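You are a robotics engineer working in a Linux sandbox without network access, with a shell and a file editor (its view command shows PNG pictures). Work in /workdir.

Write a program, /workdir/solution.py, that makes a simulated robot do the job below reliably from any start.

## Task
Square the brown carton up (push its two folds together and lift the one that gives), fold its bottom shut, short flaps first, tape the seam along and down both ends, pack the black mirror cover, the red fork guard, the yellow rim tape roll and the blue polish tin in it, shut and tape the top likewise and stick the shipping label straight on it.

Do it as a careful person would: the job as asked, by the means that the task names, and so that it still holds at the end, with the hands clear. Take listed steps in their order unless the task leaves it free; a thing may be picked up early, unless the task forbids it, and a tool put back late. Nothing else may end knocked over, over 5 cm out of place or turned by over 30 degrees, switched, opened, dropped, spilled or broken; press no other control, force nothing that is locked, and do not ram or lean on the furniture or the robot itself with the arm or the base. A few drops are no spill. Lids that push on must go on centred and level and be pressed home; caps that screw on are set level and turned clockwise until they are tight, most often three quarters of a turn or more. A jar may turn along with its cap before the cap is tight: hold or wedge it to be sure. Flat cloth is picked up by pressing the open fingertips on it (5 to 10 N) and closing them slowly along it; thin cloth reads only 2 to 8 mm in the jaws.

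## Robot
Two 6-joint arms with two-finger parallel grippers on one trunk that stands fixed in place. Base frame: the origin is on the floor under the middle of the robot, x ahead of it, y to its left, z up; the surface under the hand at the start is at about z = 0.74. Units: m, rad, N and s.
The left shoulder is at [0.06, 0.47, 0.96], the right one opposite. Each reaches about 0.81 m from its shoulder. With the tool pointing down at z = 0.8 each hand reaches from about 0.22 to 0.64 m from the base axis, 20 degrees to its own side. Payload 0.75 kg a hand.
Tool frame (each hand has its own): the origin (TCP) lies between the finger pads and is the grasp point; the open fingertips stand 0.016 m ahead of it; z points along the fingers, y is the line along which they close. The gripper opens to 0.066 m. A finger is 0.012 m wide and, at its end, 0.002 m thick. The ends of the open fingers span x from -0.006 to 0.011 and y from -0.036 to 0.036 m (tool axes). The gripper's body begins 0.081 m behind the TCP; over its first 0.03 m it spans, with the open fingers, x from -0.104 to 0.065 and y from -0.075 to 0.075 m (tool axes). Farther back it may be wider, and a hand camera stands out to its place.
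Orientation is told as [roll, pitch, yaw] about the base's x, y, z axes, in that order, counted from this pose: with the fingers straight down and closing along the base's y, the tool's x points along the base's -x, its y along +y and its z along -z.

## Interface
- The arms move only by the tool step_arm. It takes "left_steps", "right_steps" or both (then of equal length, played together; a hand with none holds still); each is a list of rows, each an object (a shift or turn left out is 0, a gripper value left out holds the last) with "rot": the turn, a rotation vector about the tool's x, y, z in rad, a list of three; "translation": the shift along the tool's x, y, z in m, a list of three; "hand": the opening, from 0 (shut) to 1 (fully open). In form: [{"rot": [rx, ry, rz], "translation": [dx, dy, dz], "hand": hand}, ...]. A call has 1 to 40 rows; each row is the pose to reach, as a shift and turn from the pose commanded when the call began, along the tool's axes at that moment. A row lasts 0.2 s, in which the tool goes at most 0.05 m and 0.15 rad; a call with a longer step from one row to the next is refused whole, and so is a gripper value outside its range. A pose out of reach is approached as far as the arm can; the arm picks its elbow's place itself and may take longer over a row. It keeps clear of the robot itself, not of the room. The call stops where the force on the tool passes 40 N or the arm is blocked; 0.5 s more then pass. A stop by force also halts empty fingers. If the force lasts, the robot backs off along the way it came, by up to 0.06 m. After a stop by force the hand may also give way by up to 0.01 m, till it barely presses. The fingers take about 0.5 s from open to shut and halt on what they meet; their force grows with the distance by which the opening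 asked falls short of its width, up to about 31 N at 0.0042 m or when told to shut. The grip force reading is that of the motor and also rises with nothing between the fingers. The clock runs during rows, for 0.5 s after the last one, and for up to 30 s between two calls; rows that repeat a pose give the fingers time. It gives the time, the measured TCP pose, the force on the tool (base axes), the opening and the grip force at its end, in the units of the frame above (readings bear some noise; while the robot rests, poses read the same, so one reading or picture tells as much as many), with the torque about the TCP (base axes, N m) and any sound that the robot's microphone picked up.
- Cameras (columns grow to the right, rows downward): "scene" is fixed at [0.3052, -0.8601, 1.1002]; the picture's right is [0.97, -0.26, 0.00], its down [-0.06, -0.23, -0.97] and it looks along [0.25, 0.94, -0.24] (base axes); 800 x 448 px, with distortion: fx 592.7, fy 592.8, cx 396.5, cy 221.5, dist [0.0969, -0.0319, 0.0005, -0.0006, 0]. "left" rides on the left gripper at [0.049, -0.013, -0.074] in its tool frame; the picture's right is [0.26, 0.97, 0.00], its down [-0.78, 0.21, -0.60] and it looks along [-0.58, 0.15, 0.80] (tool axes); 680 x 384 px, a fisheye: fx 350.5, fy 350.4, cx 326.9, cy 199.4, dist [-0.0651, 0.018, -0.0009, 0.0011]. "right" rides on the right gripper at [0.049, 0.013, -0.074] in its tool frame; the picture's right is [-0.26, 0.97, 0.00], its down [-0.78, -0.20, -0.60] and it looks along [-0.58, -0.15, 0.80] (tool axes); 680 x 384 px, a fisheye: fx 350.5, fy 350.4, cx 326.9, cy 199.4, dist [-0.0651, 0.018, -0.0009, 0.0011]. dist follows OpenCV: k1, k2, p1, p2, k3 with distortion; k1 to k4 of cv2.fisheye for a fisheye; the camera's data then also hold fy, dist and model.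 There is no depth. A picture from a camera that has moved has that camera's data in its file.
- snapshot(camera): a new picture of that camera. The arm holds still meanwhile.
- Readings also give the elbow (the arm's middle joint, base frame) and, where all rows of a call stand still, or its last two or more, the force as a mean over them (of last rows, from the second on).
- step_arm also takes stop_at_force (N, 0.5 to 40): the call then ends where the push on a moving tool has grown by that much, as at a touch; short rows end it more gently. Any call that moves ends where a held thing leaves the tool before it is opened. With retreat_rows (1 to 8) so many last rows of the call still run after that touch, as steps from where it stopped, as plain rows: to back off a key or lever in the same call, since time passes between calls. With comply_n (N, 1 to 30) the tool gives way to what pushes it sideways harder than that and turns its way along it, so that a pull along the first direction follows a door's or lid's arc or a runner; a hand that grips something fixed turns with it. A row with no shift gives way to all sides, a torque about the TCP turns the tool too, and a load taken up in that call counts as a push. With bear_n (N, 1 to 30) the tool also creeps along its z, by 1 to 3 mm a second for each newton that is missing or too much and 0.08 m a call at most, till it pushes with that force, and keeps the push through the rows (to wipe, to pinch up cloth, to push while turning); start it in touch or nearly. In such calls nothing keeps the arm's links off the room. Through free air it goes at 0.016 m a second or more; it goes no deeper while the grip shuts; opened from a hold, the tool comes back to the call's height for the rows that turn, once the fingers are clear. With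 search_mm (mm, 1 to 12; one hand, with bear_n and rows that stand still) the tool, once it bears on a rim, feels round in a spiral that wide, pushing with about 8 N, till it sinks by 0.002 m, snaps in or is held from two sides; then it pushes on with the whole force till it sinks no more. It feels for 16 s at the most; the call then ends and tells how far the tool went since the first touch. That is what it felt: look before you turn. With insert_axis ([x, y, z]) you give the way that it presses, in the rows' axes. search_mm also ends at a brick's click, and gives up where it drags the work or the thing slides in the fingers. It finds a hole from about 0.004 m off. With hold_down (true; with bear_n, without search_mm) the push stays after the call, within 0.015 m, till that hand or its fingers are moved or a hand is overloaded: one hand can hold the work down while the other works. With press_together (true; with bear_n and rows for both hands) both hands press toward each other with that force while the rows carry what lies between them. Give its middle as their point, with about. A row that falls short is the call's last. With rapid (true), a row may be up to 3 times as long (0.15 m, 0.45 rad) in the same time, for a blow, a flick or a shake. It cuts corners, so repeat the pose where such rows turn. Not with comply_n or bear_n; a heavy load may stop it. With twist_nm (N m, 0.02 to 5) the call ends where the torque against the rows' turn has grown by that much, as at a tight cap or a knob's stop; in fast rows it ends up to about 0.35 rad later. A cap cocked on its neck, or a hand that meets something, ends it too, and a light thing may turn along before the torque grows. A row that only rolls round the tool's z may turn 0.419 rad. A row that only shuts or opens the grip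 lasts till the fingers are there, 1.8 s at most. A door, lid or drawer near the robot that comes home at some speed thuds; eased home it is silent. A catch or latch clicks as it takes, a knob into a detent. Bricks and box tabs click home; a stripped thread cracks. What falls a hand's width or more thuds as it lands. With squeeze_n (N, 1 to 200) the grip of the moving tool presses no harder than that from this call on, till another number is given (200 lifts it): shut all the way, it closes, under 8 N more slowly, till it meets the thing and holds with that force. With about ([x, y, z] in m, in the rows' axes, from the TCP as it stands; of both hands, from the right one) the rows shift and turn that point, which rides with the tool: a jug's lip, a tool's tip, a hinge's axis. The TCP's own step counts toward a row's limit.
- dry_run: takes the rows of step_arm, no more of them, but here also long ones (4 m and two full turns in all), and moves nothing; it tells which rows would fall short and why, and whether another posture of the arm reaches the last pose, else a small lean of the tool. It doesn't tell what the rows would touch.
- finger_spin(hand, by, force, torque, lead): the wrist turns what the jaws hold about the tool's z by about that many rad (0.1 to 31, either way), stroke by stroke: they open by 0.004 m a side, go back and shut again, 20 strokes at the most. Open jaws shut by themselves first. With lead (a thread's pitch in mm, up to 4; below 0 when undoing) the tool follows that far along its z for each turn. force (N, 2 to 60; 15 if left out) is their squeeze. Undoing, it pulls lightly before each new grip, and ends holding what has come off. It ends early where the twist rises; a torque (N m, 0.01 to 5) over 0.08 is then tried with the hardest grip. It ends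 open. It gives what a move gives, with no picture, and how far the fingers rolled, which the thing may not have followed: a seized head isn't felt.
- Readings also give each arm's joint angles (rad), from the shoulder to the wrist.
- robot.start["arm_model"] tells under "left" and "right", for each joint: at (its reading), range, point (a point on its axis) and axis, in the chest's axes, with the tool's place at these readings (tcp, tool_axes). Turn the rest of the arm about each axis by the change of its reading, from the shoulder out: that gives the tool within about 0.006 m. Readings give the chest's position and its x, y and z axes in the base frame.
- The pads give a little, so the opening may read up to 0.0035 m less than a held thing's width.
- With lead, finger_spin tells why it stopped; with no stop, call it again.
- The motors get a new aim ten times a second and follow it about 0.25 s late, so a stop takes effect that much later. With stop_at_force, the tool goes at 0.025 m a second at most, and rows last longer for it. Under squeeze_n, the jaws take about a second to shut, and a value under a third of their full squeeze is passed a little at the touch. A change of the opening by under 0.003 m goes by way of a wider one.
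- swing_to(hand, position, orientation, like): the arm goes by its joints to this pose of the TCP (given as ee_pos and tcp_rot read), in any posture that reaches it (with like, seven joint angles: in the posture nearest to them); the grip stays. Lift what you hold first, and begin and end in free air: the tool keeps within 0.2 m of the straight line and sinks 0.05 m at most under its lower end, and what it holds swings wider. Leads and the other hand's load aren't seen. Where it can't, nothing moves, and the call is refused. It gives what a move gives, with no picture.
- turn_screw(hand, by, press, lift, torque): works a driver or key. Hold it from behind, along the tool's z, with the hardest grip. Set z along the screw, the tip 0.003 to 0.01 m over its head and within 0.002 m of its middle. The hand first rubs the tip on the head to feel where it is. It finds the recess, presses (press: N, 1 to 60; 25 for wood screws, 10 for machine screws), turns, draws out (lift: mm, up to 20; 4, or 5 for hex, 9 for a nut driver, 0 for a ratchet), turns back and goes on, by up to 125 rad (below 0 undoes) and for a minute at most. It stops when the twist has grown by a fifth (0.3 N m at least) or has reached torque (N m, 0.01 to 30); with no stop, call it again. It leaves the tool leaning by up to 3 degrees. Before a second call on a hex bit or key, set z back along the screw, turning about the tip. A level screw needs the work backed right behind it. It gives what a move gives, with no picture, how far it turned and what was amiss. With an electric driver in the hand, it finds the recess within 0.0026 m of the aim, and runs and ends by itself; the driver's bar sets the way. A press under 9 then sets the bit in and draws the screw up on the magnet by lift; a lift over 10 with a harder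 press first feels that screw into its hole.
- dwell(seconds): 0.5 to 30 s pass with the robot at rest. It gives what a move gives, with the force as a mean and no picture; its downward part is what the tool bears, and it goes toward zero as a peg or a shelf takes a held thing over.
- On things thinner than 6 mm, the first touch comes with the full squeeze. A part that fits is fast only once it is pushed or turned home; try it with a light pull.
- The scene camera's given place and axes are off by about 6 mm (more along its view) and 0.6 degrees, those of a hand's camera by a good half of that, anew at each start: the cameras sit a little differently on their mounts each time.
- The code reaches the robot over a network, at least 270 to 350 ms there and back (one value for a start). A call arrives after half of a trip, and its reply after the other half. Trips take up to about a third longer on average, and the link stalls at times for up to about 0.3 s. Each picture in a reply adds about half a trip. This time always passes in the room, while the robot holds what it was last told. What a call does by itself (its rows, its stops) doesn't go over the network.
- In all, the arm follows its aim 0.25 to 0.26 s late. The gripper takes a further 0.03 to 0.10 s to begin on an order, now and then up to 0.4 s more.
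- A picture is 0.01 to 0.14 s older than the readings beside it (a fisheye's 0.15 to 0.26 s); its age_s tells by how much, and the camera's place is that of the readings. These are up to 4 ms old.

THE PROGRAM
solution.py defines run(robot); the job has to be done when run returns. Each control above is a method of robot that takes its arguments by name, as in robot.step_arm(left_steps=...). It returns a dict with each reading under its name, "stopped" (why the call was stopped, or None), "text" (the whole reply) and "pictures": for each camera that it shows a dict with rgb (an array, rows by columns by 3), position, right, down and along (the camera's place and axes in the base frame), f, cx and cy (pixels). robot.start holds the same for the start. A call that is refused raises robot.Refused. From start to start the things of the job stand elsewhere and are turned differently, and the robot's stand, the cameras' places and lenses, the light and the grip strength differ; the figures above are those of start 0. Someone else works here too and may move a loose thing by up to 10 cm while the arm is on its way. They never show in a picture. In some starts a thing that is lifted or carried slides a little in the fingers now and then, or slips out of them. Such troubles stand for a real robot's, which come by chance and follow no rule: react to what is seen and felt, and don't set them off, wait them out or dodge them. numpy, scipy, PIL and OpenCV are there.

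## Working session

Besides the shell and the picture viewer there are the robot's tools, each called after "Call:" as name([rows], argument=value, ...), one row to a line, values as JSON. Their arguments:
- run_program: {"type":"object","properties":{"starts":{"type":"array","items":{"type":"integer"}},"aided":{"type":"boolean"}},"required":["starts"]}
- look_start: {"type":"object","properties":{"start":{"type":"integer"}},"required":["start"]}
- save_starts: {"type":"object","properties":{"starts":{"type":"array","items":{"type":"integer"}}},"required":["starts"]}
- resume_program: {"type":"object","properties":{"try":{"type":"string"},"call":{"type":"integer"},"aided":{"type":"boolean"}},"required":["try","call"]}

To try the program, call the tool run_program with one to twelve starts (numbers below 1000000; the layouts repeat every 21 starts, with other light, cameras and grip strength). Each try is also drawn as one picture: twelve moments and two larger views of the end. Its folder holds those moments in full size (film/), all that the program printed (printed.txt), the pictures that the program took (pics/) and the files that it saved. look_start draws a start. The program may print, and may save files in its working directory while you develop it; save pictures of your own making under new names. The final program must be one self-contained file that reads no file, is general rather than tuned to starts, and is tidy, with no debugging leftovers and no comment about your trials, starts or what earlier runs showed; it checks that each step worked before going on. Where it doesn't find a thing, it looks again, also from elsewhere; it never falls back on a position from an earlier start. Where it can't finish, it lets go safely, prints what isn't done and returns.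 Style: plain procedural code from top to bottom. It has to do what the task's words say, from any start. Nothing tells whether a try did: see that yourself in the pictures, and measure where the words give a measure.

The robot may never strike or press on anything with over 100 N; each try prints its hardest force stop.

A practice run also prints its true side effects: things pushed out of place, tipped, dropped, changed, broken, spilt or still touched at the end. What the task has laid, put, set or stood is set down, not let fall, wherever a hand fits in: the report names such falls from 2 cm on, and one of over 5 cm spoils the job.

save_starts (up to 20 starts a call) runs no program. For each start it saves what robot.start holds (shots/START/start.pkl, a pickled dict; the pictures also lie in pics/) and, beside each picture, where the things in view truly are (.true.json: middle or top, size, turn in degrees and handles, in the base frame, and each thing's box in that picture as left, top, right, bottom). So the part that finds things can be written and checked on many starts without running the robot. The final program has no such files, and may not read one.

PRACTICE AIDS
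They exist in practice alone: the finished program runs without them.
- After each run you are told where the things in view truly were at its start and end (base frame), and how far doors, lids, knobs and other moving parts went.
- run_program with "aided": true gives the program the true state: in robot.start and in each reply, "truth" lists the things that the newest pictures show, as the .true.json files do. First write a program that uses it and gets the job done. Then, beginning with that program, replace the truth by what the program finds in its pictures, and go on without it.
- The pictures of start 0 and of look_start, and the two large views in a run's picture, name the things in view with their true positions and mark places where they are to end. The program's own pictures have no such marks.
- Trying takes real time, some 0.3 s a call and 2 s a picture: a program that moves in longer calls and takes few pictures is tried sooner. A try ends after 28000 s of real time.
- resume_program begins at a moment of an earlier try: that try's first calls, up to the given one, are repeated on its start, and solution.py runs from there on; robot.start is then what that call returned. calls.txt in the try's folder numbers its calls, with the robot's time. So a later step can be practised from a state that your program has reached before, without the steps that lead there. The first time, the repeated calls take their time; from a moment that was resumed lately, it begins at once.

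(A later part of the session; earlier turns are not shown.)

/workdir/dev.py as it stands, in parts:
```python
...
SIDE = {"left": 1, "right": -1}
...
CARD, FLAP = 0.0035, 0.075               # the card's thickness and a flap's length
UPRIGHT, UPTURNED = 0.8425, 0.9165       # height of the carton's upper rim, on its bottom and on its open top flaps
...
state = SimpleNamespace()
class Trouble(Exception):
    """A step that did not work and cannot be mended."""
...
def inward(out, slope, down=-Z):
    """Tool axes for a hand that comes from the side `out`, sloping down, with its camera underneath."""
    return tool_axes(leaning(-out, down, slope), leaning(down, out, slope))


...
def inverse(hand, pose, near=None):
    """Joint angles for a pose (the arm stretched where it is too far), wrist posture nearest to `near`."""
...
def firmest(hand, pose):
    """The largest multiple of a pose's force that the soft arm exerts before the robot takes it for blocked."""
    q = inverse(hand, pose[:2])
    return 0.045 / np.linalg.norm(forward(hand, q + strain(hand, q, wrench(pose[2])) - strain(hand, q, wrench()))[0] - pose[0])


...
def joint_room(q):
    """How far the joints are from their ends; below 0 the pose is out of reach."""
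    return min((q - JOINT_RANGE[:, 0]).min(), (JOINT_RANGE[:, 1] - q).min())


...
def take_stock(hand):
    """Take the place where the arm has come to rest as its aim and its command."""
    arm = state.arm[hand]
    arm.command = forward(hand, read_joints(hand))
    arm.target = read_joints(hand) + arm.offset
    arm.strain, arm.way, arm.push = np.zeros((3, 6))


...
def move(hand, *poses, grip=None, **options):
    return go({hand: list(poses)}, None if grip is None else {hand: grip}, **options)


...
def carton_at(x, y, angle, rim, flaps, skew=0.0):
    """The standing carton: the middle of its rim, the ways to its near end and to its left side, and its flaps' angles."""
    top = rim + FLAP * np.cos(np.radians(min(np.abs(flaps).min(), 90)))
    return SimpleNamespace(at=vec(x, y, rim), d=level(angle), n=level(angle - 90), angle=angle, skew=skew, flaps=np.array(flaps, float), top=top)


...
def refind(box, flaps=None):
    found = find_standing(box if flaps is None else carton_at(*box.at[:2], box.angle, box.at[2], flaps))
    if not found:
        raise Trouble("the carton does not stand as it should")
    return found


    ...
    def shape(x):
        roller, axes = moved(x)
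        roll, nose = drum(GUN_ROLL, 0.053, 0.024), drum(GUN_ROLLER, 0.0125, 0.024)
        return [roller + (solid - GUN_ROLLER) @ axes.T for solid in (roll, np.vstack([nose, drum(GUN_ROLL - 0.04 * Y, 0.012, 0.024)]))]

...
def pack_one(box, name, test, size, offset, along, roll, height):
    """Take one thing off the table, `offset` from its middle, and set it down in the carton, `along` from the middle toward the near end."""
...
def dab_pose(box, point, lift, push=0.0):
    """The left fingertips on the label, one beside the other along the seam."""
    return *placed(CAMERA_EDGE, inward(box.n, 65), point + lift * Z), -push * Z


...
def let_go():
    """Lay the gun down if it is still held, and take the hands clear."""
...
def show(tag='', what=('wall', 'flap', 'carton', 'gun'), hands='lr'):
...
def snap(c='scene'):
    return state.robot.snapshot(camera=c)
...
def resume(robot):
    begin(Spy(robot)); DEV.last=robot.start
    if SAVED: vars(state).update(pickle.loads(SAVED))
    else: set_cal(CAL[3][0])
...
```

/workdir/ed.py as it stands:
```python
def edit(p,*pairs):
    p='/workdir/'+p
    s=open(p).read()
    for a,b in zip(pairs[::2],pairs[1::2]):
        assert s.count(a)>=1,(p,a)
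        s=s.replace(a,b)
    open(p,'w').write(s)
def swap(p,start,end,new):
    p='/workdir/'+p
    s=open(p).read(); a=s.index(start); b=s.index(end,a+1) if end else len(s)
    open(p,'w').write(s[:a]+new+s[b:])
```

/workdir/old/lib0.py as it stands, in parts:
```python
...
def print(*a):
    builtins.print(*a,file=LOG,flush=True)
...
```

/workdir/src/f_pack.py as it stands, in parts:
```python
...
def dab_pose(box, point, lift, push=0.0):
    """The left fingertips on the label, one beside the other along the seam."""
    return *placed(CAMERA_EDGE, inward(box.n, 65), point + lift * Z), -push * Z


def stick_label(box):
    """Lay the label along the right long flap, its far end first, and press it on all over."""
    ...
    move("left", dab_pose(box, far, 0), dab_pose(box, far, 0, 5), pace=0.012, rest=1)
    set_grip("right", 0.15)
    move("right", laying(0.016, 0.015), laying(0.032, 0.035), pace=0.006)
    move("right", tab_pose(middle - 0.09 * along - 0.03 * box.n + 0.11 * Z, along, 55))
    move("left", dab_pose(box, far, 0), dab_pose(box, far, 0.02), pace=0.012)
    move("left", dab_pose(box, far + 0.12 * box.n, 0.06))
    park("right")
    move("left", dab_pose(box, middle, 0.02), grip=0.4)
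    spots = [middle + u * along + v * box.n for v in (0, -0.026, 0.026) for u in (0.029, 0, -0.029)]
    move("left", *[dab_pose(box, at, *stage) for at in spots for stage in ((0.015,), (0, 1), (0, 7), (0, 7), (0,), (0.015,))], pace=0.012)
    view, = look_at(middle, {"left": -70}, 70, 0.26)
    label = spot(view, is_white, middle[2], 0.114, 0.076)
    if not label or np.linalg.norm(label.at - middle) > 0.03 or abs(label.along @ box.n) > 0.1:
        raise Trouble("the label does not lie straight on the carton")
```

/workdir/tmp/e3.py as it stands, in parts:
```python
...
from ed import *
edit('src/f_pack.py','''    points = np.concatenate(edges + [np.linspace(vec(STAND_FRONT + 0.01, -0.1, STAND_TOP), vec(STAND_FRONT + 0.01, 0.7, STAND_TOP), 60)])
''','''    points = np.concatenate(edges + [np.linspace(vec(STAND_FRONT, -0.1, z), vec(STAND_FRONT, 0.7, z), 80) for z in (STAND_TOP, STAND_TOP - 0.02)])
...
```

```bash
cd /workdir && tail -22 runs/083_start302/calls.txt; echo; tail -22 runs/084_start302/calls.txt; tail -22 runs/084_start302/log.txt | cut -c1-220; ls runs/083_start302/film; ls runs/083_start302/pics | tail -8
```

```text
403 956.0 s step_arm
404 960.3 s step_arm
405 961.9 s step_arm
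406 963.7 s step_arm
407 964.9 s step_arm
408 967.2 s step_arm
409 968.8 s step_arm
410 970.2 s step_arm
411 972.0 s step_arm
412 974.1 s step_arm
413 978.4 s swing_to
414 980.2 s step_arm
415 989.1 s step_arm
416 990.3 s step_arm
417 992.0 s step_arm
418 994.3 s swing_to
419 995.9 s step_arm
420 996.2 s snapshot
421 997.4 s step_arm
422 999.0 s step_arm
423 1000.1 s swing_to
424 1002.6 s swing_to

404 958.9 s step_arm
405 960.6 s step_arm
406 962.5 s step_arm
407 963.6 s step_arm
408 965.9 s step_arm
409 967.5 s step_arm
410 968.9 s step_arm
411 971.0 s step_arm
412 973.1 s step_arm
413 977.4 s swing_to
414 979.1 s step_arm
415 988.3 s step_arm
416 997.1 s step_arm
417 1003.1 s step_arm
418 1004.4 s step_arm
419 1006.8 s swing_to
420 1008.4 s step_arm
421 1008.7 s snapshot
422 1009.8 s step_arm
423 1011.2 s step_arm
424 1012.3 s swing_to
425 1014.9 s swing_to
  < #365 lay_tape = None 
      #366 roller d-164 n-316 z-54 el42.5 tilt54.4 box[ 0.364 -0.024]/159
  < #370 return_gun = None 
      < #375 agreement = 0.982 
    < #375 fit_shape = [  0.37   -0.03  157.796   1.484  81.502  88.644  83.924  84.055] 
  < #375 find_standing = box([ 0.37 -0.03] a157.8 sk1.5 fl[82 89 84 84]) | BBF 90, BTF 90, BW 91, carton [0.392 0.048 0.792] y-21.0 t90, FBF 90, FTF 90, LBF 89, LTF 90, LW 88, RTF 90
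    < #378 shows_tape = True 
    < #378 shows_tape = True 
    < #381 shows_tape = True 
    < #381 shows_tape = True 
  < #381 is_taped = True 
< #381 tape_seam = box([ 0.37 -0.03] a157.8 sk1.5 fl[82 89 84 84]) 
> #381 t0 stick_label
    < #388 seek = patch([ 0.673 -0.232] h153.4 116x79) | cover [ 0.311 -0.018  0.762] y-113.0 t0, tin [ 0.363 -0.05   0.779] y52.0 t4, feeder [ 0.696 -0.232  0.777] y-116.0 t0, guard [ 0.432 -0.048  0.76 ] y-111.0 t0, gu
  < #395 take_label = None 
    < #400 agreement = 0.750 
  < #400 fit_shape = [ 0.113 -0.011  1.388 10.076] 
    ~ #410 True L e[  0   2 -11] F[-2  4 -2]
    ~ #411 True L e[-1  1 -8] F[ 4 -4 -2]
< #421 stick_label = None 
> #421 t0 let_go
< #425 let_go = None 
00_0s.png
01_40s.png
02_67s.png
03_103s.png
04_131s.png
05_200s.png
06_257s.png
07_418s.png
08_520s.png
09_729s.png
10_880s.png
11_1003s.png
437_right.json
437_right.png
441_right.json
441_right.png
450_left.json
450_left.png
471_left.json
471_left.png
```

```bash
cd /workdir && cat src/[a-y]*.py > tmp/fin.py && cat > tmp/t35.py <<'E'
from fin import *
np.set_printoptions(precision=2,suppress=True,linewidth=150)
for at in ((0.364,-0.022,158),(0.37,-0.03,158),(0.35,-0.03,158),(0.365,-0.04,154)):
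    box=carton_at(*at,UPRIGHT,[90]*4)
    middle, along = box.at - 0.036 * box.n + CARD / 2 * Z, -box.d
    print(at)
    for v in (0,-0.026,0.026):
        for u in (0.029,-0.029):
            p=dab_pose(box,middle+u*along+v*box.n,0,7)
            q=inverse('left',p[:2]); print('  ',v,u,q,round(joint_room(q),2), round(firmest('left',dab_pose(box,middle+u*along+v*box.n,0,1)),1))
E
python3 tmp/t35.py; python3 - <<'E'
import cv2,numpy as np
a=cv2.imread('/workdir/runs/083_start302/pics/471_left.png'); b=cv2.imread('/workdir/runs/083_start302/film/11_1003s.png')
b=cv2.resize(b,(int(b.shape[1]*384/b.shape[0]),384))
cv2.imwrite('/workdir/tmp/m.png',cv2.resize(np.hstack([a,b]),None,fx=1.3,fy=1.3))
E
```

```text
(0.364, -0.022, 158)
   0 0.029 [ 0.92  0.96  0.75  0.4   1.23 -1.13] 0.23 17.3
   0 -0.029 [ 0.98  0.73  1.18  0.42  1.02 -1.16] 0.46 19.2
   -0.026 0.029 [ 0.96  1.06  0.55  0.38  1.3  -1.05] 0.13 16.7
   -0.026 -0.029 [ 1.02  0.79  1.07  0.4   1.05 -1.1 ] 0.4 18.3
   0.026 0.029 [ 0.88  0.89  0.89  0.41  1.18 -1.19] 0.3 18.0
   0.026 -0.029 [ 0.94  0.68  1.27  0.44  1.   -1.23] 0.51 20.2
(0.37, -0.03, 158)
   0 0.029 [ 0.92  1.03  0.61  0.39  1.29 -1.1 ] 0.16 16.9
   0 -0.029 [ 0.98  0.77  1.11  0.42  1.05 -1.15] 0.42 18.8
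   -0.026 0.029 [ 0.96  1.24  0.2   0.36  1.47 -0.99] -0.13 15.5
   -0.026 -0.029 [ 1.02  0.83  0.99  0.4   1.09 -1.08] 0.36 17.9
   0.026 0.029 [ 0.88  0.94  0.78  0.41  1.23 -1.17] 0.25 17.6
   0.026 -0.029 [ 0.94  0.72  1.21  0.43  1.02 -1.21] 0.47 19.6
(0.35, -0.03, 158)
   0 0.029 [ 0.95  0.95  0.77  0.39  1.21 -1.11] 0.24 17.3
   0 -0.029 [ 1.01  0.73  1.18  0.42  1.   -1.13] 0.46 19.1
   -0.026 0.029 [ 0.99  1.05  0.57  0.37  1.28 -1.03] 0.14 16.6
   -0.026 -0.029 [ 1.05  0.79  1.07  0.4   1.04 -1.07] 0.4 18.2
   0.026 0.029 [ 0.91  0.87  0.91  0.41  1.16 -1.17] 0.32 18.0
   0.026 -0.029 [ 0.97  0.68  1.28  0.44  0.98 -1.2 ] 0.51 20.1
(0.365, -0.04, 154)
   0 0.029 [ 0.94  1.12  0.44  0.39  1.39 -1.12] 0.07 16.9
   0 -0.029 [ 0.99  0.8   1.05  0.42  1.1  -1.19] 0.39 18.7
   -0.026 0.029 [ 0.98  1.24  0.2   0.38  1.48 -1.04] -0.13 4.8
   -0.026 -0.029 [ 1.03  0.86  0.94  0.4   1.13 -1.13] 0.33 17.9
   0.026 0.029 [ 0.9   1.    0.66  0.41  1.3  -1.2 ] 0.19 17.4
   0.026 -0.029 [ 0.95  0.75  1.15  0.44  1.07 -1.26] 0.44 19.5
```

View /workdir/tmp/m.png

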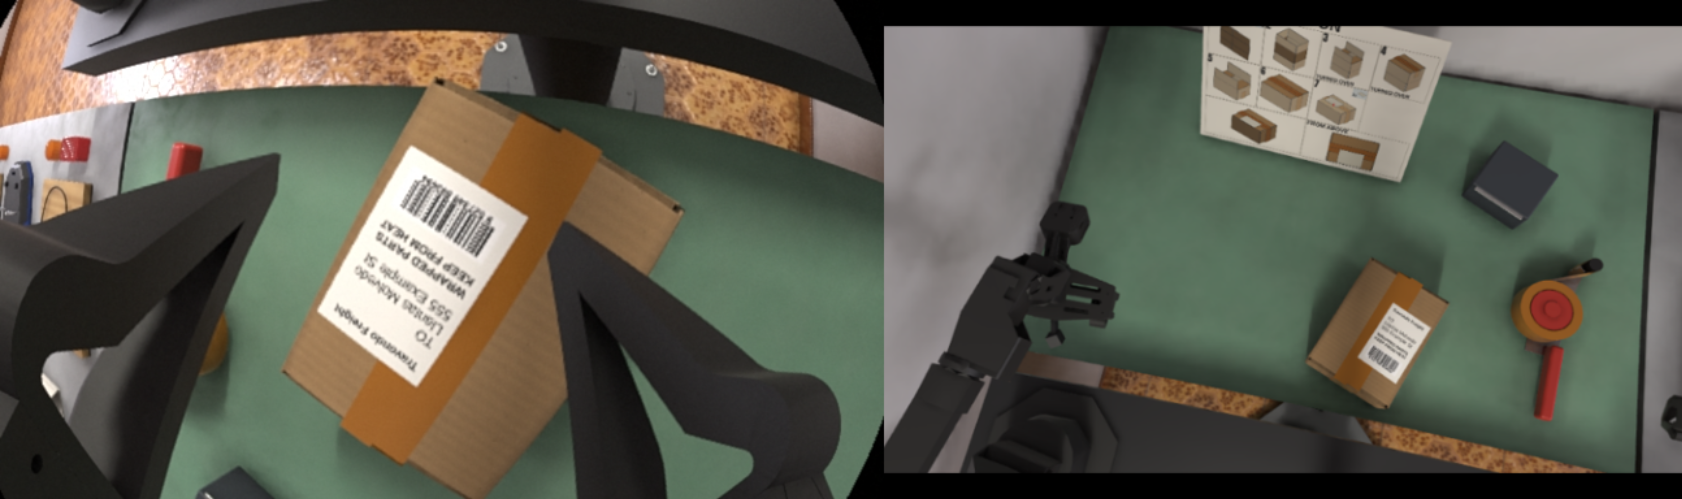

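```bash
cd /workdir && python3 - <<'E'
from ed import edit
edit('src/f_pack.py','inward(box.n, 65), point + lift * Z)','inward(box.n, 52), point + lift * Z)',
'''    spots = [middle + u * along + v * box.n for v in (0, -0.026, 0.026) for u in (0.029, 0, -0.029)]
    move("left", *[dab_pose(box, at, *stage) for at in spots for stage in ((0.015,), (0, 1), (0, 7), (0, 7), (0,), (0.015,))], pace=0.012)
''','''    for v in (0, -0.026, 0.026):
        dabs = [dab_pose(box, middle + u * along + v * box.n, *stage)
                for u in (0.029, 0, -0.029) for stage in ((0.015,), (0, 1), (0, 7), (0, 7), (0,), (0.015,))]
        if not any(move("left", *dabs, pace=0.012) for _ in range(3)):
            raise Trouble("the label could not be pressed on all over")
''')
E
cat src/[a-y]*.py > tmp/fin.py; python3 tmp/t35.py | awk '{print $(NF-1)}' | tr '\n' ' '
cat > exp.py <<'E'
def run(robot):
    resume(robot); state.views=[]; box=state.box
    stick_label(box); show('end',('carton','label')); snap(); let_go()
E
./mk 084_start302 381; grep -n "pack" runs/084_start311/log.txt | head -3 | cut -c1-150
```

```text
-0.022, 0.31 0.5 0.26 0.46 0.36 0.54 -0.03, 0.27 0.47 0.2 0.42 0.32 0.51 -0.03, 0.33 0.51 0.27 0.46 0.37 0.55 -0.04, 0.21 0.44 0.14 0.39 0.26 0.47 107:> #239 t0 pack
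108:  > #240 t547 pack_one mirror cover
111:  < #253 pack_one = None 
```

Call:
resume_program(try="084_start302", call=381, aided=true)

```text
start 302: the program ran to its end; ended at 1015 s after 45 calls; force stops 0; side effects: none; picture: runs/085_start302/film.png
truly, at the start (base frame, m): brown carton middle [0.49, 0.053, 0.742], turned -123.0 degrees; black mirror cover middle [0.343, 0.343, 0.755], turned -13.0 degrees; brown carton inside top [0.453, 0.077, 0.818], turned -123.0 degrees; red fork guard middle [0.377, 0.476, 0.753], turned -70.0 degrees; yellow rim tape roll middle [0.591, 0.287, 0.75], turned -38.0 degrees; blue polish tin middle [0.482, 0.354, 0.754], turned 43.0 degrees; shipping label middle [0.673, -0.221, 0.815], turned -116.0 degrees; brown carton back bottom flap middle [0.334, -0.024, 0.751], turned to 0.0 degrees (shut 90.0, open 0.0); brown carton back wall middle [0.408, -0.072, 0.751], turned to 178.0 degrees (shut 90.0, open 0.0); brown carton back top flap middle [0.483, -0.121, 0.751], turned to 0.0 degrees (shut 90.0, open 0.0); brown carton front bottom flap middle [0.416, 0.102, 0.742], turned to 0.0 degrees (shut 90.0, open 0.0); brown carton left bottom flap middle [0.435, 0.125, 0.748], turned to 0.0 degrees (shut 90.0, open 0.0); brown carton left wall middle [0.507, 0.078, 0.748], turned to 2.0 degrees (shut 90.0, open 0.0); brown carton front top flap middle [0.564, 0.005, 0.742], turned to 0.0 degrees (shut 90.0, open 0.0); brown carton left top flap middle [0.578, 0.032, 0.748], turned to 0.0 degrees (shut 90.0, open 0.0); red tape gun middle [0.438, -0.335, 0.769], turned -5.0 degrees
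truly, at the end (base frame, m): brown carton middle [0.392, 0.048, 0.792], turned -21.0 degrees; shipping label middle [0.351, -0.053, 0.845], turned -113.0 degrees; red tape gun middle [0.433, -0.334, 0.769], turned -5.0 degrees; red tail lens middle [0.283, -0.665, 0.752], turned -90.0 degrees; red tail lamp middle [0.441, -0.654, 0.76], turned -90.0 degrees; brown carton back wall middle [0.34, -0.097, 0.792], turned to 91.6 degrees (shut 90.0, open 0.0); red lamp lead middle [0.374, -0.708, 0.761]; brown carton back top flap middle [0.354, -0.061, 0.843], turned to 90.2 degrees (shut 90.0, open 0.0); lead board middle [0.467, -0.692, 0.749], turned -90.0 degrees; brown carton right top flap middle [0.43, -0.05, 0.839], turned to 90.0 degrees (shut 90.0, open 0.0); orange indicator lens middle [0.283, -0.765, 0.754], turned -90.0 degrees
truly, parts that move: brown carton back bottom flap turns from 90 (shut) to 0 (open) degrees: 0 at the start, -67.6 to 90.3 on the way, 90 at the end; brown carton back wall turns from 90 (shut) to 0 (open) degrees: 178 at the start, 45 to 178 on the way, 91.6 at the end; brown carton back top flap turns from 90 (shut) to 0 (open) degrees: 0 at the start, -67.9 to 90.3 on the way, 90.2 at the end; brown carton front bottom flap turns from 90 (shut) to 0 (open) degrees: 0 at the start, -67.9 to 90.3 on the way, 90 at the end; brown carton left bottom flap turns from 90 (shut) to 0 (open) degrees: 0 at the start, 0 to 147.3 on the way, 89.7 at the end; brown carton left wall turns from 90 (shut) to 0 (open) degrees: 2 at the start, 2 to 135 on the way, 88.4 at the end; brown carton front top flap turns from 90 (shut) to 0 (open) degrees: 0 at the start, -68.8 to 90.3 on the way, 90.3 at the end; brown carton left top flap turns from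 90 (shut) to 0 (open) degrees: 0 at the start, 0 to 140.9 on the way, 90 at the end
```

```bash
cd /workdir && cat > exp.py <<'E'
def run(robot):
    resume(robot); state.views=[]
    for h in SIDE: take_stock(h)
    box=refind(state.box)
    pack_one(box, "mirror cover", is_black, (0.102, 0.049, 0.03), 0.012, 0.042, 12, 0.779)
    show('end',('cover',)); snap(); let_go()
E
./mk 084_start311 240
```

```text
(no output)
```

Call:
resume_program(try="083_start311", call=251, aided=true)

```text
start 311: the program ran to its end; ended at 637 s after 38 calls; force stops 0; side effects: none; picture: runs/086_start311/film.png
truly, at the start (base frame, m): brown carton middle [0.382, 0.117, 0.742], turned -75.0 degrees; black mirror cover middle [0.26, 0.344, 0.755], turned 123.0 degrees; brown carton inside top [0.339, 0.105, 0.818], turned -75.0 degrees; red fork guard middle [0.588, 0.49, 0.753], turned 174.0 degrees; yellow rim tape roll middle [0.381, 0.337, 0.75], turned -26.0 degrees; blue polish tin middle [0.569, 0.293, 0.754], turned -117.0 degrees; shipping label middle [0.537, -0.187, 0.815], turned -92.0 degrees; brown carton back bottom flap middle [0.337, -0.051, 0.751], turned to 0.0 degrees (shut 90.0, open 0.0); brown carton front bottom flap middle [0.297, 0.093, 0.742], turned to 0.0 degrees (shut 90.0, open 0.0); brown carton left bottom flap middle [0.293, 0.123, 0.748], turned to 0.0 degrees (shut 90.0, open 0.0); brown carton back wall middle [0.422, -0.027, 0.751], turned to 178.0 degrees (shut 90.0, open 0.0); brown carton left wall middle [0.374, 0.146, 0.748], turned to 2.0 degrees (shut 90.0, open 0.0); brown carton back top flap middle [0.508, -0.004, 0.751], turned to 0.0 degrees (shut 90.0, open 0.0); brown carton left top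 flap middle [0.456, 0.169, 0.748], turned to 0.0 degrees (shut 90.0, open 0.0); brown carton front top flap middle [0.468, 0.141, 0.742], turned to 0.0 degrees (shut 90.0, open 0.0); label feeder middle [0.563, -0.188, 0.777], turned -92.0 degrees
truly, at the end (base frame, m): brown carton middle [0.387, 0.05, 0.792], turned -23.0 degrees; black mirror cover middle [0.32, 0.001, 0.762], turned -110.0 degrees; brown carton inside top [0.357, -0.02, 0.748], turned -23.0 degrees; red fork guard middle [0.588, 0.49, 0.753], turned 174.0 degrees; yellow rim tape roll middle [0.381, 0.337, 0.75], turned -26.0 degrees; blue polish tin middle [0.569, 0.293, 0.754], turned -117.0 degrees; shipping label middle [0.537, -0.187, 0.815], turned -92.0 degrees; red tape gun middle [0.39, -0.315, 0.769], turned 4.0 degrees; red tail lamp middle [0.391, -0.604, 0.76], turned -90.0 degrees; red tail lens middle [0.233, -0.615, 0.752], turned -90.0 degrees; brown carton back top flap middle [0.323, -0.114, 0.874], turned to -36.6 degrees (shut 90.0, open 0.0); red lamp lead middle [0.324, -0.658, 0.761]; lead board middle [0.417, -0.642, 0.749], turned -90.0 degrees; brown carton front top flap middle [0.396, 0.072, 0.873], turned to -37.5 degrees (shut 90.0, open 0.0); green lamp lead middle [0.454, -0.658, 0.761]; green indicator lamp middle [0.521, -0.604, 0.76], turned -90.0 degrees
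truly, parts that move: brown carton back bottom flap turns from 90 (shut) to 0 (open) degrees: 0 at the start, -66.6 to 90.3 on the way, 90 at the end; brown carton front bottom flap turns from 90 (shut) to 0 (open) degrees: 0 at the start, -68.2 to 90.3 on the way, 90.2 at the end; brown carton left bottom flap turns from 90 (shut) to 0 (open) degrees: 0 at the start, 0 to 147.3 on the way, 89.9 at the end; brown carton back wall turns from 90 (shut) to 0 (open) degrees: 178 at the start, 46.1 to 178 on the way, 92.3 at the end; brown carton left wall turns from 90 (shut) to 0 (open) degrees: 2 at the start, 2 to 134 on the way, 87.7 at the end; brown carton back top flap turns from 90 (shut) to 0 (open) degrees: 0 at the start, -67.7 to 0.9 on the way, -36.6 at the end; brown carton left top flap turns from 90 (shut) to 0 (open) degrees: 0 at the start, 0 to 0 on the way, 0 at the end; brown carton front top flap turns from 90 (shut) to 0 (open) degrees: 0 at the start, -68.9 to 2.2 on the way, -37.5 at the end
```

```bash
cd /workdir && cat src/[a-y]*.py > solution.py && python3 -c "import solution" && cp solution.py old/final_087.py && grep -c "" solution.py
```

```text
1802
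```

Call:
run_program(starts=[314,315,316,317,318,319,320,321,322,328,331,332])

```text
start 314: the program ran to its end; ended at 1063 s after 440 calls; force stops 0; side effects: none; picture: runs/087_start314/film.png
truly, at the start (base frame, m): brown carton middle [0.412, 0.068, 0.742], turned -74.0 degrees; black mirror cover middle [0.336, 0.321, 0.755], turned -146.0 degrees; brown carton inside top [0.369, 0.056, 0.818], turned -74.0 degrees; red fork guard middle [0.284, 0.429, 0.753], turned 18.0 degrees; yellow rim tape roll middle [0.48, 0.33, 0.75], turned -144.0 degrees; blue polish tin middle [0.471, 0.444, 0.754], turned -120.0 degrees; shipping label middle [0.556, -0.264, 0.815], turned -75.0 degrees; brown carton back bottom flap middle [0.367, -0.101, 0.751], turned to 0.0 degrees (shut 90.0, open 0.0); brown carton front bottom flap middle [0.326, 0.043, 0.742], turned to 0.0 degrees (shut 90.0, open 0.0); brown carton left bottom flap middle [0.322, 0.074, 0.748], turned to 0.0 degrees (shut 90.0, open 0.0); brown carton right bottom flap middle [0.379, -0.129, 0.744], turned to -0.0 degrees (shut 90.0, open 0.0); brown carton left top flap middle [0.485, 0.12, 0.748], turned to 0.0 degrees (shut 90.0, open 0.0); brown carton back wall middle [0.453, -0.076, 0.751], turned to 178.0 degrees (shut 90.0, open 0.0); brown carton left wall middle [0.404, 0.097, 0.748], turned to 2.0 degrees (shut 90.0, open 0.0); carton leaflet middle [0.695, 0.184, 0.873], turned -72.0 degrees; brown carton front top flap middle [0.497, 0.092, 0.742], turned to 0.0 degrees (shut 90.0, open 0.0)
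truly, at the end (base frame, m): brown carton middle [0.381, 0.047, 0.792], turned -22.0 degrees; shipping label middle [0.338, -0.052, 0.845], turned -113.0 degrees; red tape gun middle [0.358, -0.261, 0.769], turned -7.0 degrees; red tail lamp middle [0.391, -0.654, 0.76], turned -90.0 degrees; red tail lens middle [0.233, -0.665, 0.752], turned -90.0 degrees; red lamp lead middle [0.324, -0.708, 0.761]; brown carton back wall middle [0.326, -0.097, 0.792], turned to 91.4 degrees (shut 90.0, open 0.0); brown carton back top flap middle [0.341, -0.062, 0.843], turned to 90.2 degrees (shut 90.0, open 0.0); lead board middle [0.417, -0.692, 0.749], turned -90.0 degrees; label feeder middle [0.582, -0.257, 0.777], turned -76.0 degrees; green indicator lamp middle [0.521, -0.654, 0.76], turned -90.0 degrees; green lamp lead middle [0.454, -0.708, 0.761]; brown carton right top flap middle [0.417, -0.052, 0.839], turned to 90.0 degrees (shut 90.0, open 0.0); red plug middle [0.391, -0.759, 0.764], turned -90.0 degrees
truly, parts that move: brown carton back bottom flap turns from 90 (shut) to 0 (open) degrees: 0 at the start, -68.7 to 90.3 on the way, 90 at the end; brown carton front bottom flap turns from 90 (shut) to 0 (open) degrees: 0 at the start, -69.6 to 90.3 on the way, 90 at the end; brown carton left bottom flap turns from 90 (shut) to 0 (open) degrees: 0 at the start, 0 to 147.3 on the way, 89.7 at the end; brown carton right bottom flap turns from 90 (shut) to 0 (open) degrees: -0 at the start, -0 to 141.2 on the way, 89.7 at the end; brown carton left top flap turns from 90 (shut) to 0 (open) degrees: 0 at the start, 0 to 139.4 on the way, 90 at the end; brown carton back wall turns from 90 (shut) to 0 (open) degrees: 178 at the start, 45.9 to 178 on the way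, 91.4 at the end; brown carton left wall turns from 90 (shut) to 0 (open) degrees: 2 at the start, 2 to 134.1 on the way, 88.6 at the end; brown carton front top flap turns from 90 (shut) to 0 (open) degrees: 0 at the start, -68.9 to 90.3 on the way, 90.3 at the end

start 315: the program ran to its end; ended at 1084 s after 436 calls; force stops 0; side effects: none; picture: runs/087_start315/film.png
truly, at the start (base frame, m): brown carton middle [0.426, 0.128, 0.742], turned -71.0 degrees; black mirror cover middle [0.632, 0.313, 0.755], turned -8.0 degrees; brown carton inside top [0.384, 0.114, 0.818], turned -71.0 degrees; red fork guard middle [0.435, 0.402, 0.753], turned 23.0 degrees; yellow rim tape roll middle [0.58, 0.471, 0.75], turned -164.0 degrees; blue polish tin middle [0.699, 0.405, 0.754], turned 161.0 degrees; shipping label middle [0.725, -0.276, 0.815], turned -78.0 degrees; brown carton back bottom flap middle [0.391, -0.042, 0.751], turned to 0.0 degrees (shut 90.0, open 0.0); brown carton front bottom flap middle [0.342, 0.099, 0.742], turned to 0.0 degrees (shut 90.0, open 0.0); brown carton left bottom flap middle [0.336, 0.129, 0.748], turned to 0.0 degrees (shut 90.0, open 0.0); brown carton right bottom flap middle [0.405, -0.07, 0.744], turned to -0.0 degrees (shut 90.0, open 0.0); brown carton left wall middle [0.416, 0.157, 0.748], turned to 2.0 degrees (shut 90.0, open 0.0); brown carton back wall middle [0.475, -0.013, 0.751], turned to 178.0 degrees (shut 90.0, open 0.0); brown carton left top flap middle [0.497, 0.184, 0.748], turned to 0.0 degrees (shut 90.0, open 0.0); brown carton right wall middle [0.485, -0.042, 0.744], turned to 2.0 degrees (shut 90.0, open 0.0); brown carton front top flap middle [0.51, 0.157,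 0.742], turned to 0.0 degrees (shut 90.0, open 0.0)
truly, at the end (base frame, m): brown carton middle [0.396, 0.022, 0.792], turned -27.0 degrees; shipping label middle [0.342, -0.072, 0.845], turned -119.0 degrees; red tape gun middle [0.505, -0.351, 0.769], turned 0.0 degrees; red tail lens middle [0.383, -0.665, 0.752], turned -90.0 degrees; brown carton back wall middle [0.329, -0.116, 0.792], turned to 91.8 degrees (shut 90.0, open 0.0); brown carton back top flap middle [0.346, -0.082, 0.843], turned to 90.3 degrees (shut 90.0, open 0.0); brown carton right top flap middle [0.423, -0.08, 0.839], turned to 90.0 degrees (shut 90.0, open 0.0); red tail lamp middle [0.541, -0.654, 0.76], turned -90.0 degrees; brown carton right wall middle [0.457, -0.096, 0.792], turned to 88.2 degrees (shut 90.0, open 0.0)
truly, parts that move: brown carton back bottom flap turns from 90 (shut) to 0 (open) degrees: 0 at the start, -68.7 to 90.3 on the way, 90 at the end; brown carton front bottom flap turns from 90 (shut) to 0 (open) degrees: 0 at the start, -68.3 to 90.3 on the way, 90 at the end; brown carton left bottom flap turns from 90 (shut) to 0 (open) degrees: 0 at the start, 0 to 148 on the way, 89.7 at the end; brown carton right bottom flap turns from 90 (shut) to 0 (open) degrees: -0 at the start, -0 to 141.2 on the way, 89.7 at the end; brown carton left wall turns from 90 (shut) to 0 (open) degrees: 2 at the start, 2 to 135 on the way, 88.2 at the end; brown carton back wall turns from 90 (shut) to 0 (open) degrees: 178 at the start, 45 to 178 on the way, 91.8 at the end; brown carton left top flap turns from 90 (shut) to 0 (open) degrees: 0 at the start, 0 to 139.7 on the way, 90 at the end; brown carton right wall turns from 90 (shut) to 0 (open) degrees: 2 at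 the start, 2 to 135 on the way, 88.2 at the end

start 316: the program ran to its end; ended at 1053 s after 443 calls; force stops 0; side effects: none; picture: runs/087_start316/film.png
truly, at the start (base frame, m): black mirror cover middle [0.334, 0.344, 0.755], turned 83.0 degrees; brown carton inside top [0.409, 0.143, 0.818], turned -109.0 degrees; red fork guard middle [0.459, 0.377, 0.753], turned 171.0 degrees; yellow rim tape roll middle [0.692, 0.37, 0.75], turned -98.0 degrees; blue polish tin middle [0.594, 0.303, 0.754], turned 123.0 degrees; shipping label middle [0.672, -0.233, 0.815], turned -113.0 degrees; brown carton back bottom flap middle [0.319, 0.015, 0.751], turned to 0.0 degrees (shut 90.0, open 0.0); brown carton right bottom flap middle [0.313, -0.015, 0.744], turned to -0.0 degrees (shut 90.0, open 0.0); brown carton back wall middle [0.404, -0.013, 0.751], turned to 178.0 degrees (shut 90.0, open 0.0); brown carton right wall middle [0.394, -0.042, 0.744], turned to 2.0 degrees (shut 90.0, open 0.0); brown carton front bottom flap middle [0.367, 0.157, 0.742], turned to 0.0 degrees (shut 90.0, open 0.0); brown carton back top flap middle [0.488, -0.042, 0.751], turned to 0.0 degrees (shut 90.0, open 0.0); brown carton right top flap middle [0.475, -0.069, 0.744], turned to -0.0 degrees (shut 90.0, open 0.0); brown carton left bottom flap middle [0.38, 0.184, 0.748], turned to 0.0 degrees (shut 90.0, open 0.0); brown carton left wall middle [0.461, 0.157, 0.748], turned to 2.0 degrees (shut 90.0, open 0.0); brown carton front top flap middle [0.536, 0.1, 0.742], turned to 0.0 degrees (shut 90.0, open 0.0)
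truly, at the end (base frame, m): brown carton middle [0.407, 0.058, 0.792], turned -27.0 degrees; shipping label middle [0.356, -0.038, 0.845], turned -117.0 degrees; red tape gun middle [0.425, -0.361, 0.769], turned 5.0 degrees; red tail lens middle [0.283, -0.665, 0.752], turned -90.0 degrees; red tail lamp middle [0.441, -0.654, 0.76], turned -90.0 degrees; red lamp lead middle [0.374, -0.708, 0.761]; brown carton back wall middle [0.341, -0.081, 0.792], turned to 91.5 degrees (shut 90.0, open 0.0); lead board middle [0.467, -0.692, 0.749], turned -90.0 degrees; brown carton back top flap middle [0.358, -0.047, 0.843], turned to 90.2 degrees (shut 90.0, open 0.0); orange indicator lens middle [0.283, -0.765, 0.754], turned -90.0 degrees; brown carton left top flap middle [0.313, 0.02, 0.839], turned to 90.0 degrees (shut 90.0, open 0.0); brown carton front top flap middle [0.389, 0.024, 0.843], turned to 90.3 degrees (shut 90.0, open 0.0)
truly, parts that move: brown carton back bottom flap turns from 90 (shut) to 0 (open) degrees: 0 at the start, -68.6 to 90.3 on the way, 90 at the end; brown carton right bottom flap turns from 90 (shut) to 0 (open) degrees: -0 at the start, -0 to 141.5 on the way, 89.7 at the end; brown carton back wall turns from 90 (shut) to 0 (open) degrees: 178 at the start, 45 to 178 on the way, 91.5 at the end; brown carton right wall turns from 90 (shut) to 0 (open) degrees: 2 at the start, 2 to 135 on the way, 88.5 at the end; brown carton front bottom flap turns from 90 (shut) to 0 (open) degrees: 0 at the start, -68.9 to 90.3 on the way, 90 at the end; brown carton back top flap turns from 90 (shut) to 0 (open) degrees: 0 at the start, -68.9 to 90.3 on the way, 90.2 at the end; brown carton right top flap turns from 90 (shut) to 0 (open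) degrees: -0 at the start, -0 to 148.1 on the way, 90 at the end; brown carton left bottom flap turns from 90 (shut) to 0 (open) degrees: 0 at the start, 0 to 149.6 on the way, 89.7 at the end

start 317: the program ran to its end; ended at 1023 s after 421 calls; force stops 0; side effects: none; picture: runs/087_start317/film.png
truly, at the start (base frame, m): brown carton middle [0.448, 0.077, 0.742], turned -79.0 degrees; black mirror cover middle [0.278, 0.262, 0.755], turned -98.0 degrees; brown carton inside top [0.404, 0.068, 0.818], turned -79.0 degrees; red fork guard middle [0.436, 0.275, 0.753], turned 139.0 degrees; yellow rim tape roll middle [0.631, 0.224, 0.75], turned 159.0 degrees; blue polish tin middle [0.566, 0.493, 0.754], turned -73.0 degrees; shipping label middle [0.68, -0.219, 0.815], turned -107.0 degrees; brown carton back bottom flap middle [0.391, -0.088, 0.751], turned to 0.0 degrees (shut 90.0, open 0.0); brown carton front bottom flap middle [0.361, 0.059, 0.742], turned to 0.0 degrees (shut 90.0, open 0.0); brown carton left bottom flap middle [0.359, 0.089, 0.748], turned to 0.0 degrees (shut 90.0, open 0.0); brown carton right bottom flap middle [0.4, -0.117, 0.744], turned to -0.0 degrees (shut 90.0, open 0.0); brown carton back wall middle [0.478, -0.07, 0.751], turned to 178.0 degrees (shut 90.0, open 0.0); brown carton left wall middle [0.442, 0.106, 0.748], turned to 2.0 degrees (shut 90.0, open 0.0); brown carton right wall middle [0.484, -0.1, 0.744], turned to 2.0 degrees (shut 90.0, open 0.0); brown carton back top flap middle [0.565, -0.053, 0.751], turned to 0.0 degrees (shut 90.0, open 0.0); brown carton front top flap middle [0.535, 0.094, 0.742], turned to 0.0 degrees (shut 90.0, open 0.0)
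truly, at the end (base frame, m): brown carton middle [0.39, 0.04, 0.792], turned -22.0 degrees; shipping label middle [0.349, -0.061, 0.845], turned -113.0 degrees; red tape gun middle [0.422, -0.293, 0.769], turned 5.0 degrees; red tail lens middle [0.283, -0.665, 0.752], turned -90.0 degrees; red tail lamp middle [0.441, -0.654, 0.76], turned -90.0 degrees; brown carton back wall middle [0.336, -0.104, 0.792], turned to 91.5 degrees (shut 90.0, open 0.0); brown carton back top flap middle [0.35, -0.068, 0.843], turned to 90.3 degrees (shut 90.0, open 0.0); red lamp lead middle [0.374, -0.708, 0.761]; brown carton right top flap middle [0.426, -0.058, 0.839], turned to 90.4 degrees (shut 90.0, open 0.0); lead board middle [0.467, -0.692, 0.749], turned -90.0 degrees; orange indicator lens middle [0.283, -0.765, 0.754], turned -90.0 degrees
truly, parts that move: brown carton back bottom flap turns from 90 (shut) to 0 (open) degrees: 0 at the start, -68.5 to 90.3 on the way, 90 at the end; brown carton front bottom flap turns from 90 (shut) to 0 (open) degrees: 0 at the start, -68 to 90.3 on the way, 90 at the end; brown carton left bottom flap turns from 90 (shut) to 0 (open) degrees: 0 at the start, 0 to 147.2 on the way, 89.7 at the end; brown carton right bottom flap turns from 90 (shut) to 0 (open) degrees: -0 at the start, -0 to 141.1 on the way, 89.7 at the end; brown carton back wall turns from 90 (shut) to 0 (open) degrees: 178 at the start, 45 to 178 on the way, 91.5 at the end; brown carton left wall turns from 90 (shut) to 0 (open) degrees: 2 at the start, 2 to 135 on the way, 88.5 at the end; brown carton right wall turns from 90 (shut) to 0 (open) degrees: 2 at the start, 2 to 135 on the way, 88.5 at the end; brown carton back top flap turns from 90 (shut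) to 0 (open) degrees: 0 at the start, -68.6 to 90.3 on the way, 90.3 at the end

start 318: the program ran to its end; ended at 1088 s after 441 calls; force stops 0; side effects: none; picture: runs/087_start318/film.png
truly, at the start (base frame, m): brown carton middle [0.38, 0.145, 0.742], turned -90.0 degrees; black mirror cover middle [0.309, 0.455, 0.755], turned -99.0 degrees; brown carton inside top [0.335, 0.145, 0.818], turned -90.0 degrees; red fork guard middle [0.476, 0.427, 0.753], turned 81.0 degrees; yellow rim tape roll middle [0.571, 0.298, 0.75], turned 112.0 degrees; blue polish tin middle [0.444, 0.308, 0.754], turned 96.0 degrees; shipping label middle [0.535, -0.185, 0.815], turned -90.0 degrees; brown carton back bottom flap middle [0.291, -0.005, 0.751], turned to 0.0 degrees (shut 90.0, open 0.0); brown carton right bottom flap middle [0.295, -0.035, 0.744], turned to -0.0 degrees (shut 90.0, open 0.0); brown carton back wall middle [0.38, -0.005, 0.751], turned to 178.0 degrees (shut 90.0, open 0.0); brown carton right wall middle [0.38, -0.035, 0.744], turned to 2.0 degrees (shut 90.0, open 0.0); brown carton front bottom flap middle [0.291, 0.145, 0.742], turned to 0.0 degrees (shut 90.0, open 0.0); brown carton left bottom flap middle [0.295, 0.175, 0.748], turned to 0.0 degrees (shut 90.0, open 0.0); brown carton left wall middle [0.38, 0.175, 0.748], turned to 2.0 degrees (shut 90.0, open 0.0); brown carton back top flap middle [0.469, -0.005, 0.751], turned to 0.0 degrees (shut 90.0, open 0.0); brown carton right top flap middle [0.465, -0.035, 0.744], turned to -0.0 degrees (shut 90.0, open 0.0)
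truly, at the end (base frame, m): brown carton middle [0.388, 0.032, 0.792], turned -26.0 degrees; shipping label middle [0.339, -0.064, 0.845], turned -118.0 degrees; red tape gun middle [0.357, -0.274, 0.769], turned 10.0 degrees; red tail lamp middle [0.391, -0.604, 0.76], turned -90.0 degrees; red tail lens middle [0.233, -0.615, 0.752], turned -90.0 degrees; red lamp lead middle [0.324, -0.658, 0.761]; lead board middle [0.417, -0.642, 0.749], turned -90.0 degrees; green lamp lead middle [0.454, -0.658, 0.761]; brown carton back wall middle [0.324, -0.108, 0.792], turned to 91.9 degrees (shut 90.0, open 0.0); green indicator lamp middle [0.521, -0.604, 0.76], turned -90.0 degrees; brown carton back top flap middle [0.341, -0.074, 0.843], turned to 90.2 degrees (shut 90.0, open 0.0); red plug middle [0.391, -0.709, 0.764], turned -90.0 degrees; orange indicator lens middle [0.233, -0.715, 0.754], turned -90.0 degrees; brown carton right top flap middle [0.417, -0.07, 0.839], turned to 89.9 degrees (shut 90.0, open 0.0)
truly, parts that move: brown carton back bottom flap turns from 90 (shut) to 0 (open) degrees: 0 at the start, -68.1 to 90.3 on the way, 90 at the end; brown carton right bottom flap turns from 90 (shut) to 0 (open) degrees: -0 at the start, -0 to 140.8 on the way, 89.7 at the end; brown carton back wall turns from 90 (shut) to 0 (open) degrees: 178 at the start, 46.3 to 178 on the way, 91.9 at the end; brown carton right wall turns from 90 (shut) to 0 (open) degrees: 2 at the start, 2 to 133.7 on the way, 88.1 at the end; brown carton front bottom flap turns from 90 (shut) to 0 (open) degrees: 0 at the start, -67.8 to 90.3 on the way, 90 at the end; brown carton left bottom flap turns from 90 (shut) to 0 (open) degrees: 0 at the start, 0 to 146.8 on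 the way, 89.7 at the end; brown carton left wall turns from 90 (shut) to 0 (open) degrees: 2 at the start, 2 to 133.7 on the way, 88.1 at the end; brown carton back top flap turns from 90 (shut) to 0 (open) degrees: 0 at the start, -68 to 90.3 on the way, 90.2 at the end

start 319: the program ran to its end; ended at 1056 s after 428 calls; force stops 0; side effects: none; picture: runs/087_start319/film.png
truly, at the start (base frame, m): brown carton middle [0.43, 0.095, 0.742], turned -90.0 degrees; black mirror cover middle [0.505, 0.273, 0.755], turned 5.0 degrees; brown carton inside top [0.385, 0.095, 0.818], turned -90.0 degrees; red fork guard middle [0.355, 0.411, 0.753], turned -27.0 degrees; yellow rim tape roll middle [0.632, 0.066, 0.75], turned 138.0 degrees; blue polish tin middle [0.604, 0.199, 0.754], turned -99.0 degrees; shipping label middle [0.585, -0.235, 0.815], turned -90.0 degrees; brown carton back bottom flap middle [0.341, -0.055, 0.751], turned to 0.0 degrees (shut 90.0, open 0.0); brown carton back wall middle [0.43, -0.055, 0.751], turned to 178.0 degrees (shut 90.0, open 0.0); brown carton back top flap middle [0.519, -0.055, 0.751], turned to 0.0 degrees (shut 90.0, open 0.0); brown carton front bottom flap middle [0.341, 0.095, 0.742], turned to 0.0 degrees (shut 90.0, open 0.0); brown carton left bottom flap middle [0.345, 0.125, 0.748], turned to 0.0 degrees (shut 90.0, open 0.0); brown carton left wall middle [0.43, 0.125, 0.748], turned to 2.0 degrees (shut 90.0, open 0.0); red tape gun middle [0.414, -0.321, 0.769], turned 10.0 degrees; brown carton left top flap middle [0.515, 0.125, 0.748], turned to 0.0 degrees (shut 90.0, open 0.0); brown carton front top flap middle [0.519, 0.095, 0.742], turned to 0.0 degrees (shut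 90.0, open 0.0)
truly, at the end (base frame, m): brown carton middle [0.392, 0.038, 0.792], turned -22.0 degrees; shipping label middle [0.349, -0.061, 0.845], turned -113.0 degrees; red tape gun middle [0.408, -0.322, 0.769], turned 10.0 degrees; red tail lens middle [0.283, -0.665, 0.752], turned -90.0 degrees; red tail lamp middle [0.441, -0.654, 0.76], turned -90.0 degrees; brown carton back wall middle [0.339, -0.106, 0.792], turned to 91.8 degrees (shut 90.0, open 0.0); red lamp lead middle [0.374, -0.708, 0.761]; brown carton back top flap middle [0.353, -0.071, 0.843], turned to 90.3 degrees (shut 90.0, open 0.0); lead board middle [0.467, -0.692, 0.749], turned -90.0 degrees; brown carton right top flap middle [0.429, -0.061, 0.839], turned to 90.2 degrees (shut 90.0, open 0.0); orange indicator lens middle [0.283, -0.765, 0.754], turned -90.0 degrees; green lamp lead middle [0.504, -0.708, 0.761]
truly, parts that move: brown carton back bottom flap turns from 90 (shut) to 0 (open) degrees: 0 at the start, -68.7 to 90.3 on the way, 90 at the end; brown carton back wall turns from 90 (shut) to 0 (open) degrees: 178 at the start, 46.5 to 178 on the way, 91.8 at the end; brown carton back top flap turns from 90 (shut) to 0 (open) degrees: 0 at the start, -68.8 to 90.3 on the way, 90.3 at the end; brown carton front bottom flap turns from 90 (shut) to 0 (open) degrees: 0 at the start, -68.8 to 90.3 on the way, 90 at the end; brown carton left bottom flap turns from 90 (shut) to 0 (open) degrees: 0 at the start, 0 to 149.9 on the way, 89.7 at the end; brown carton left wall turns from 90 (shut) to 0 (open) degrees: 2 at the start, 2 to 133.5 on the way, 88.2 at the end; brown carton left top flap turns from 90 (shut) to 0 (open) degrees: 0 at the start, 0 to 141.4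 on the way, 90 at the end; brown carton front top flap turns from 90 (shut) to 0 (open) degrees: 0 at the start, -69.1 to 90.3 on the way, 90.3 at the end

start 320: the program ran to its end; ended at 1082 s after 449 calls; force stops 0; side effects: none; picture: runs/087_start320/film.png
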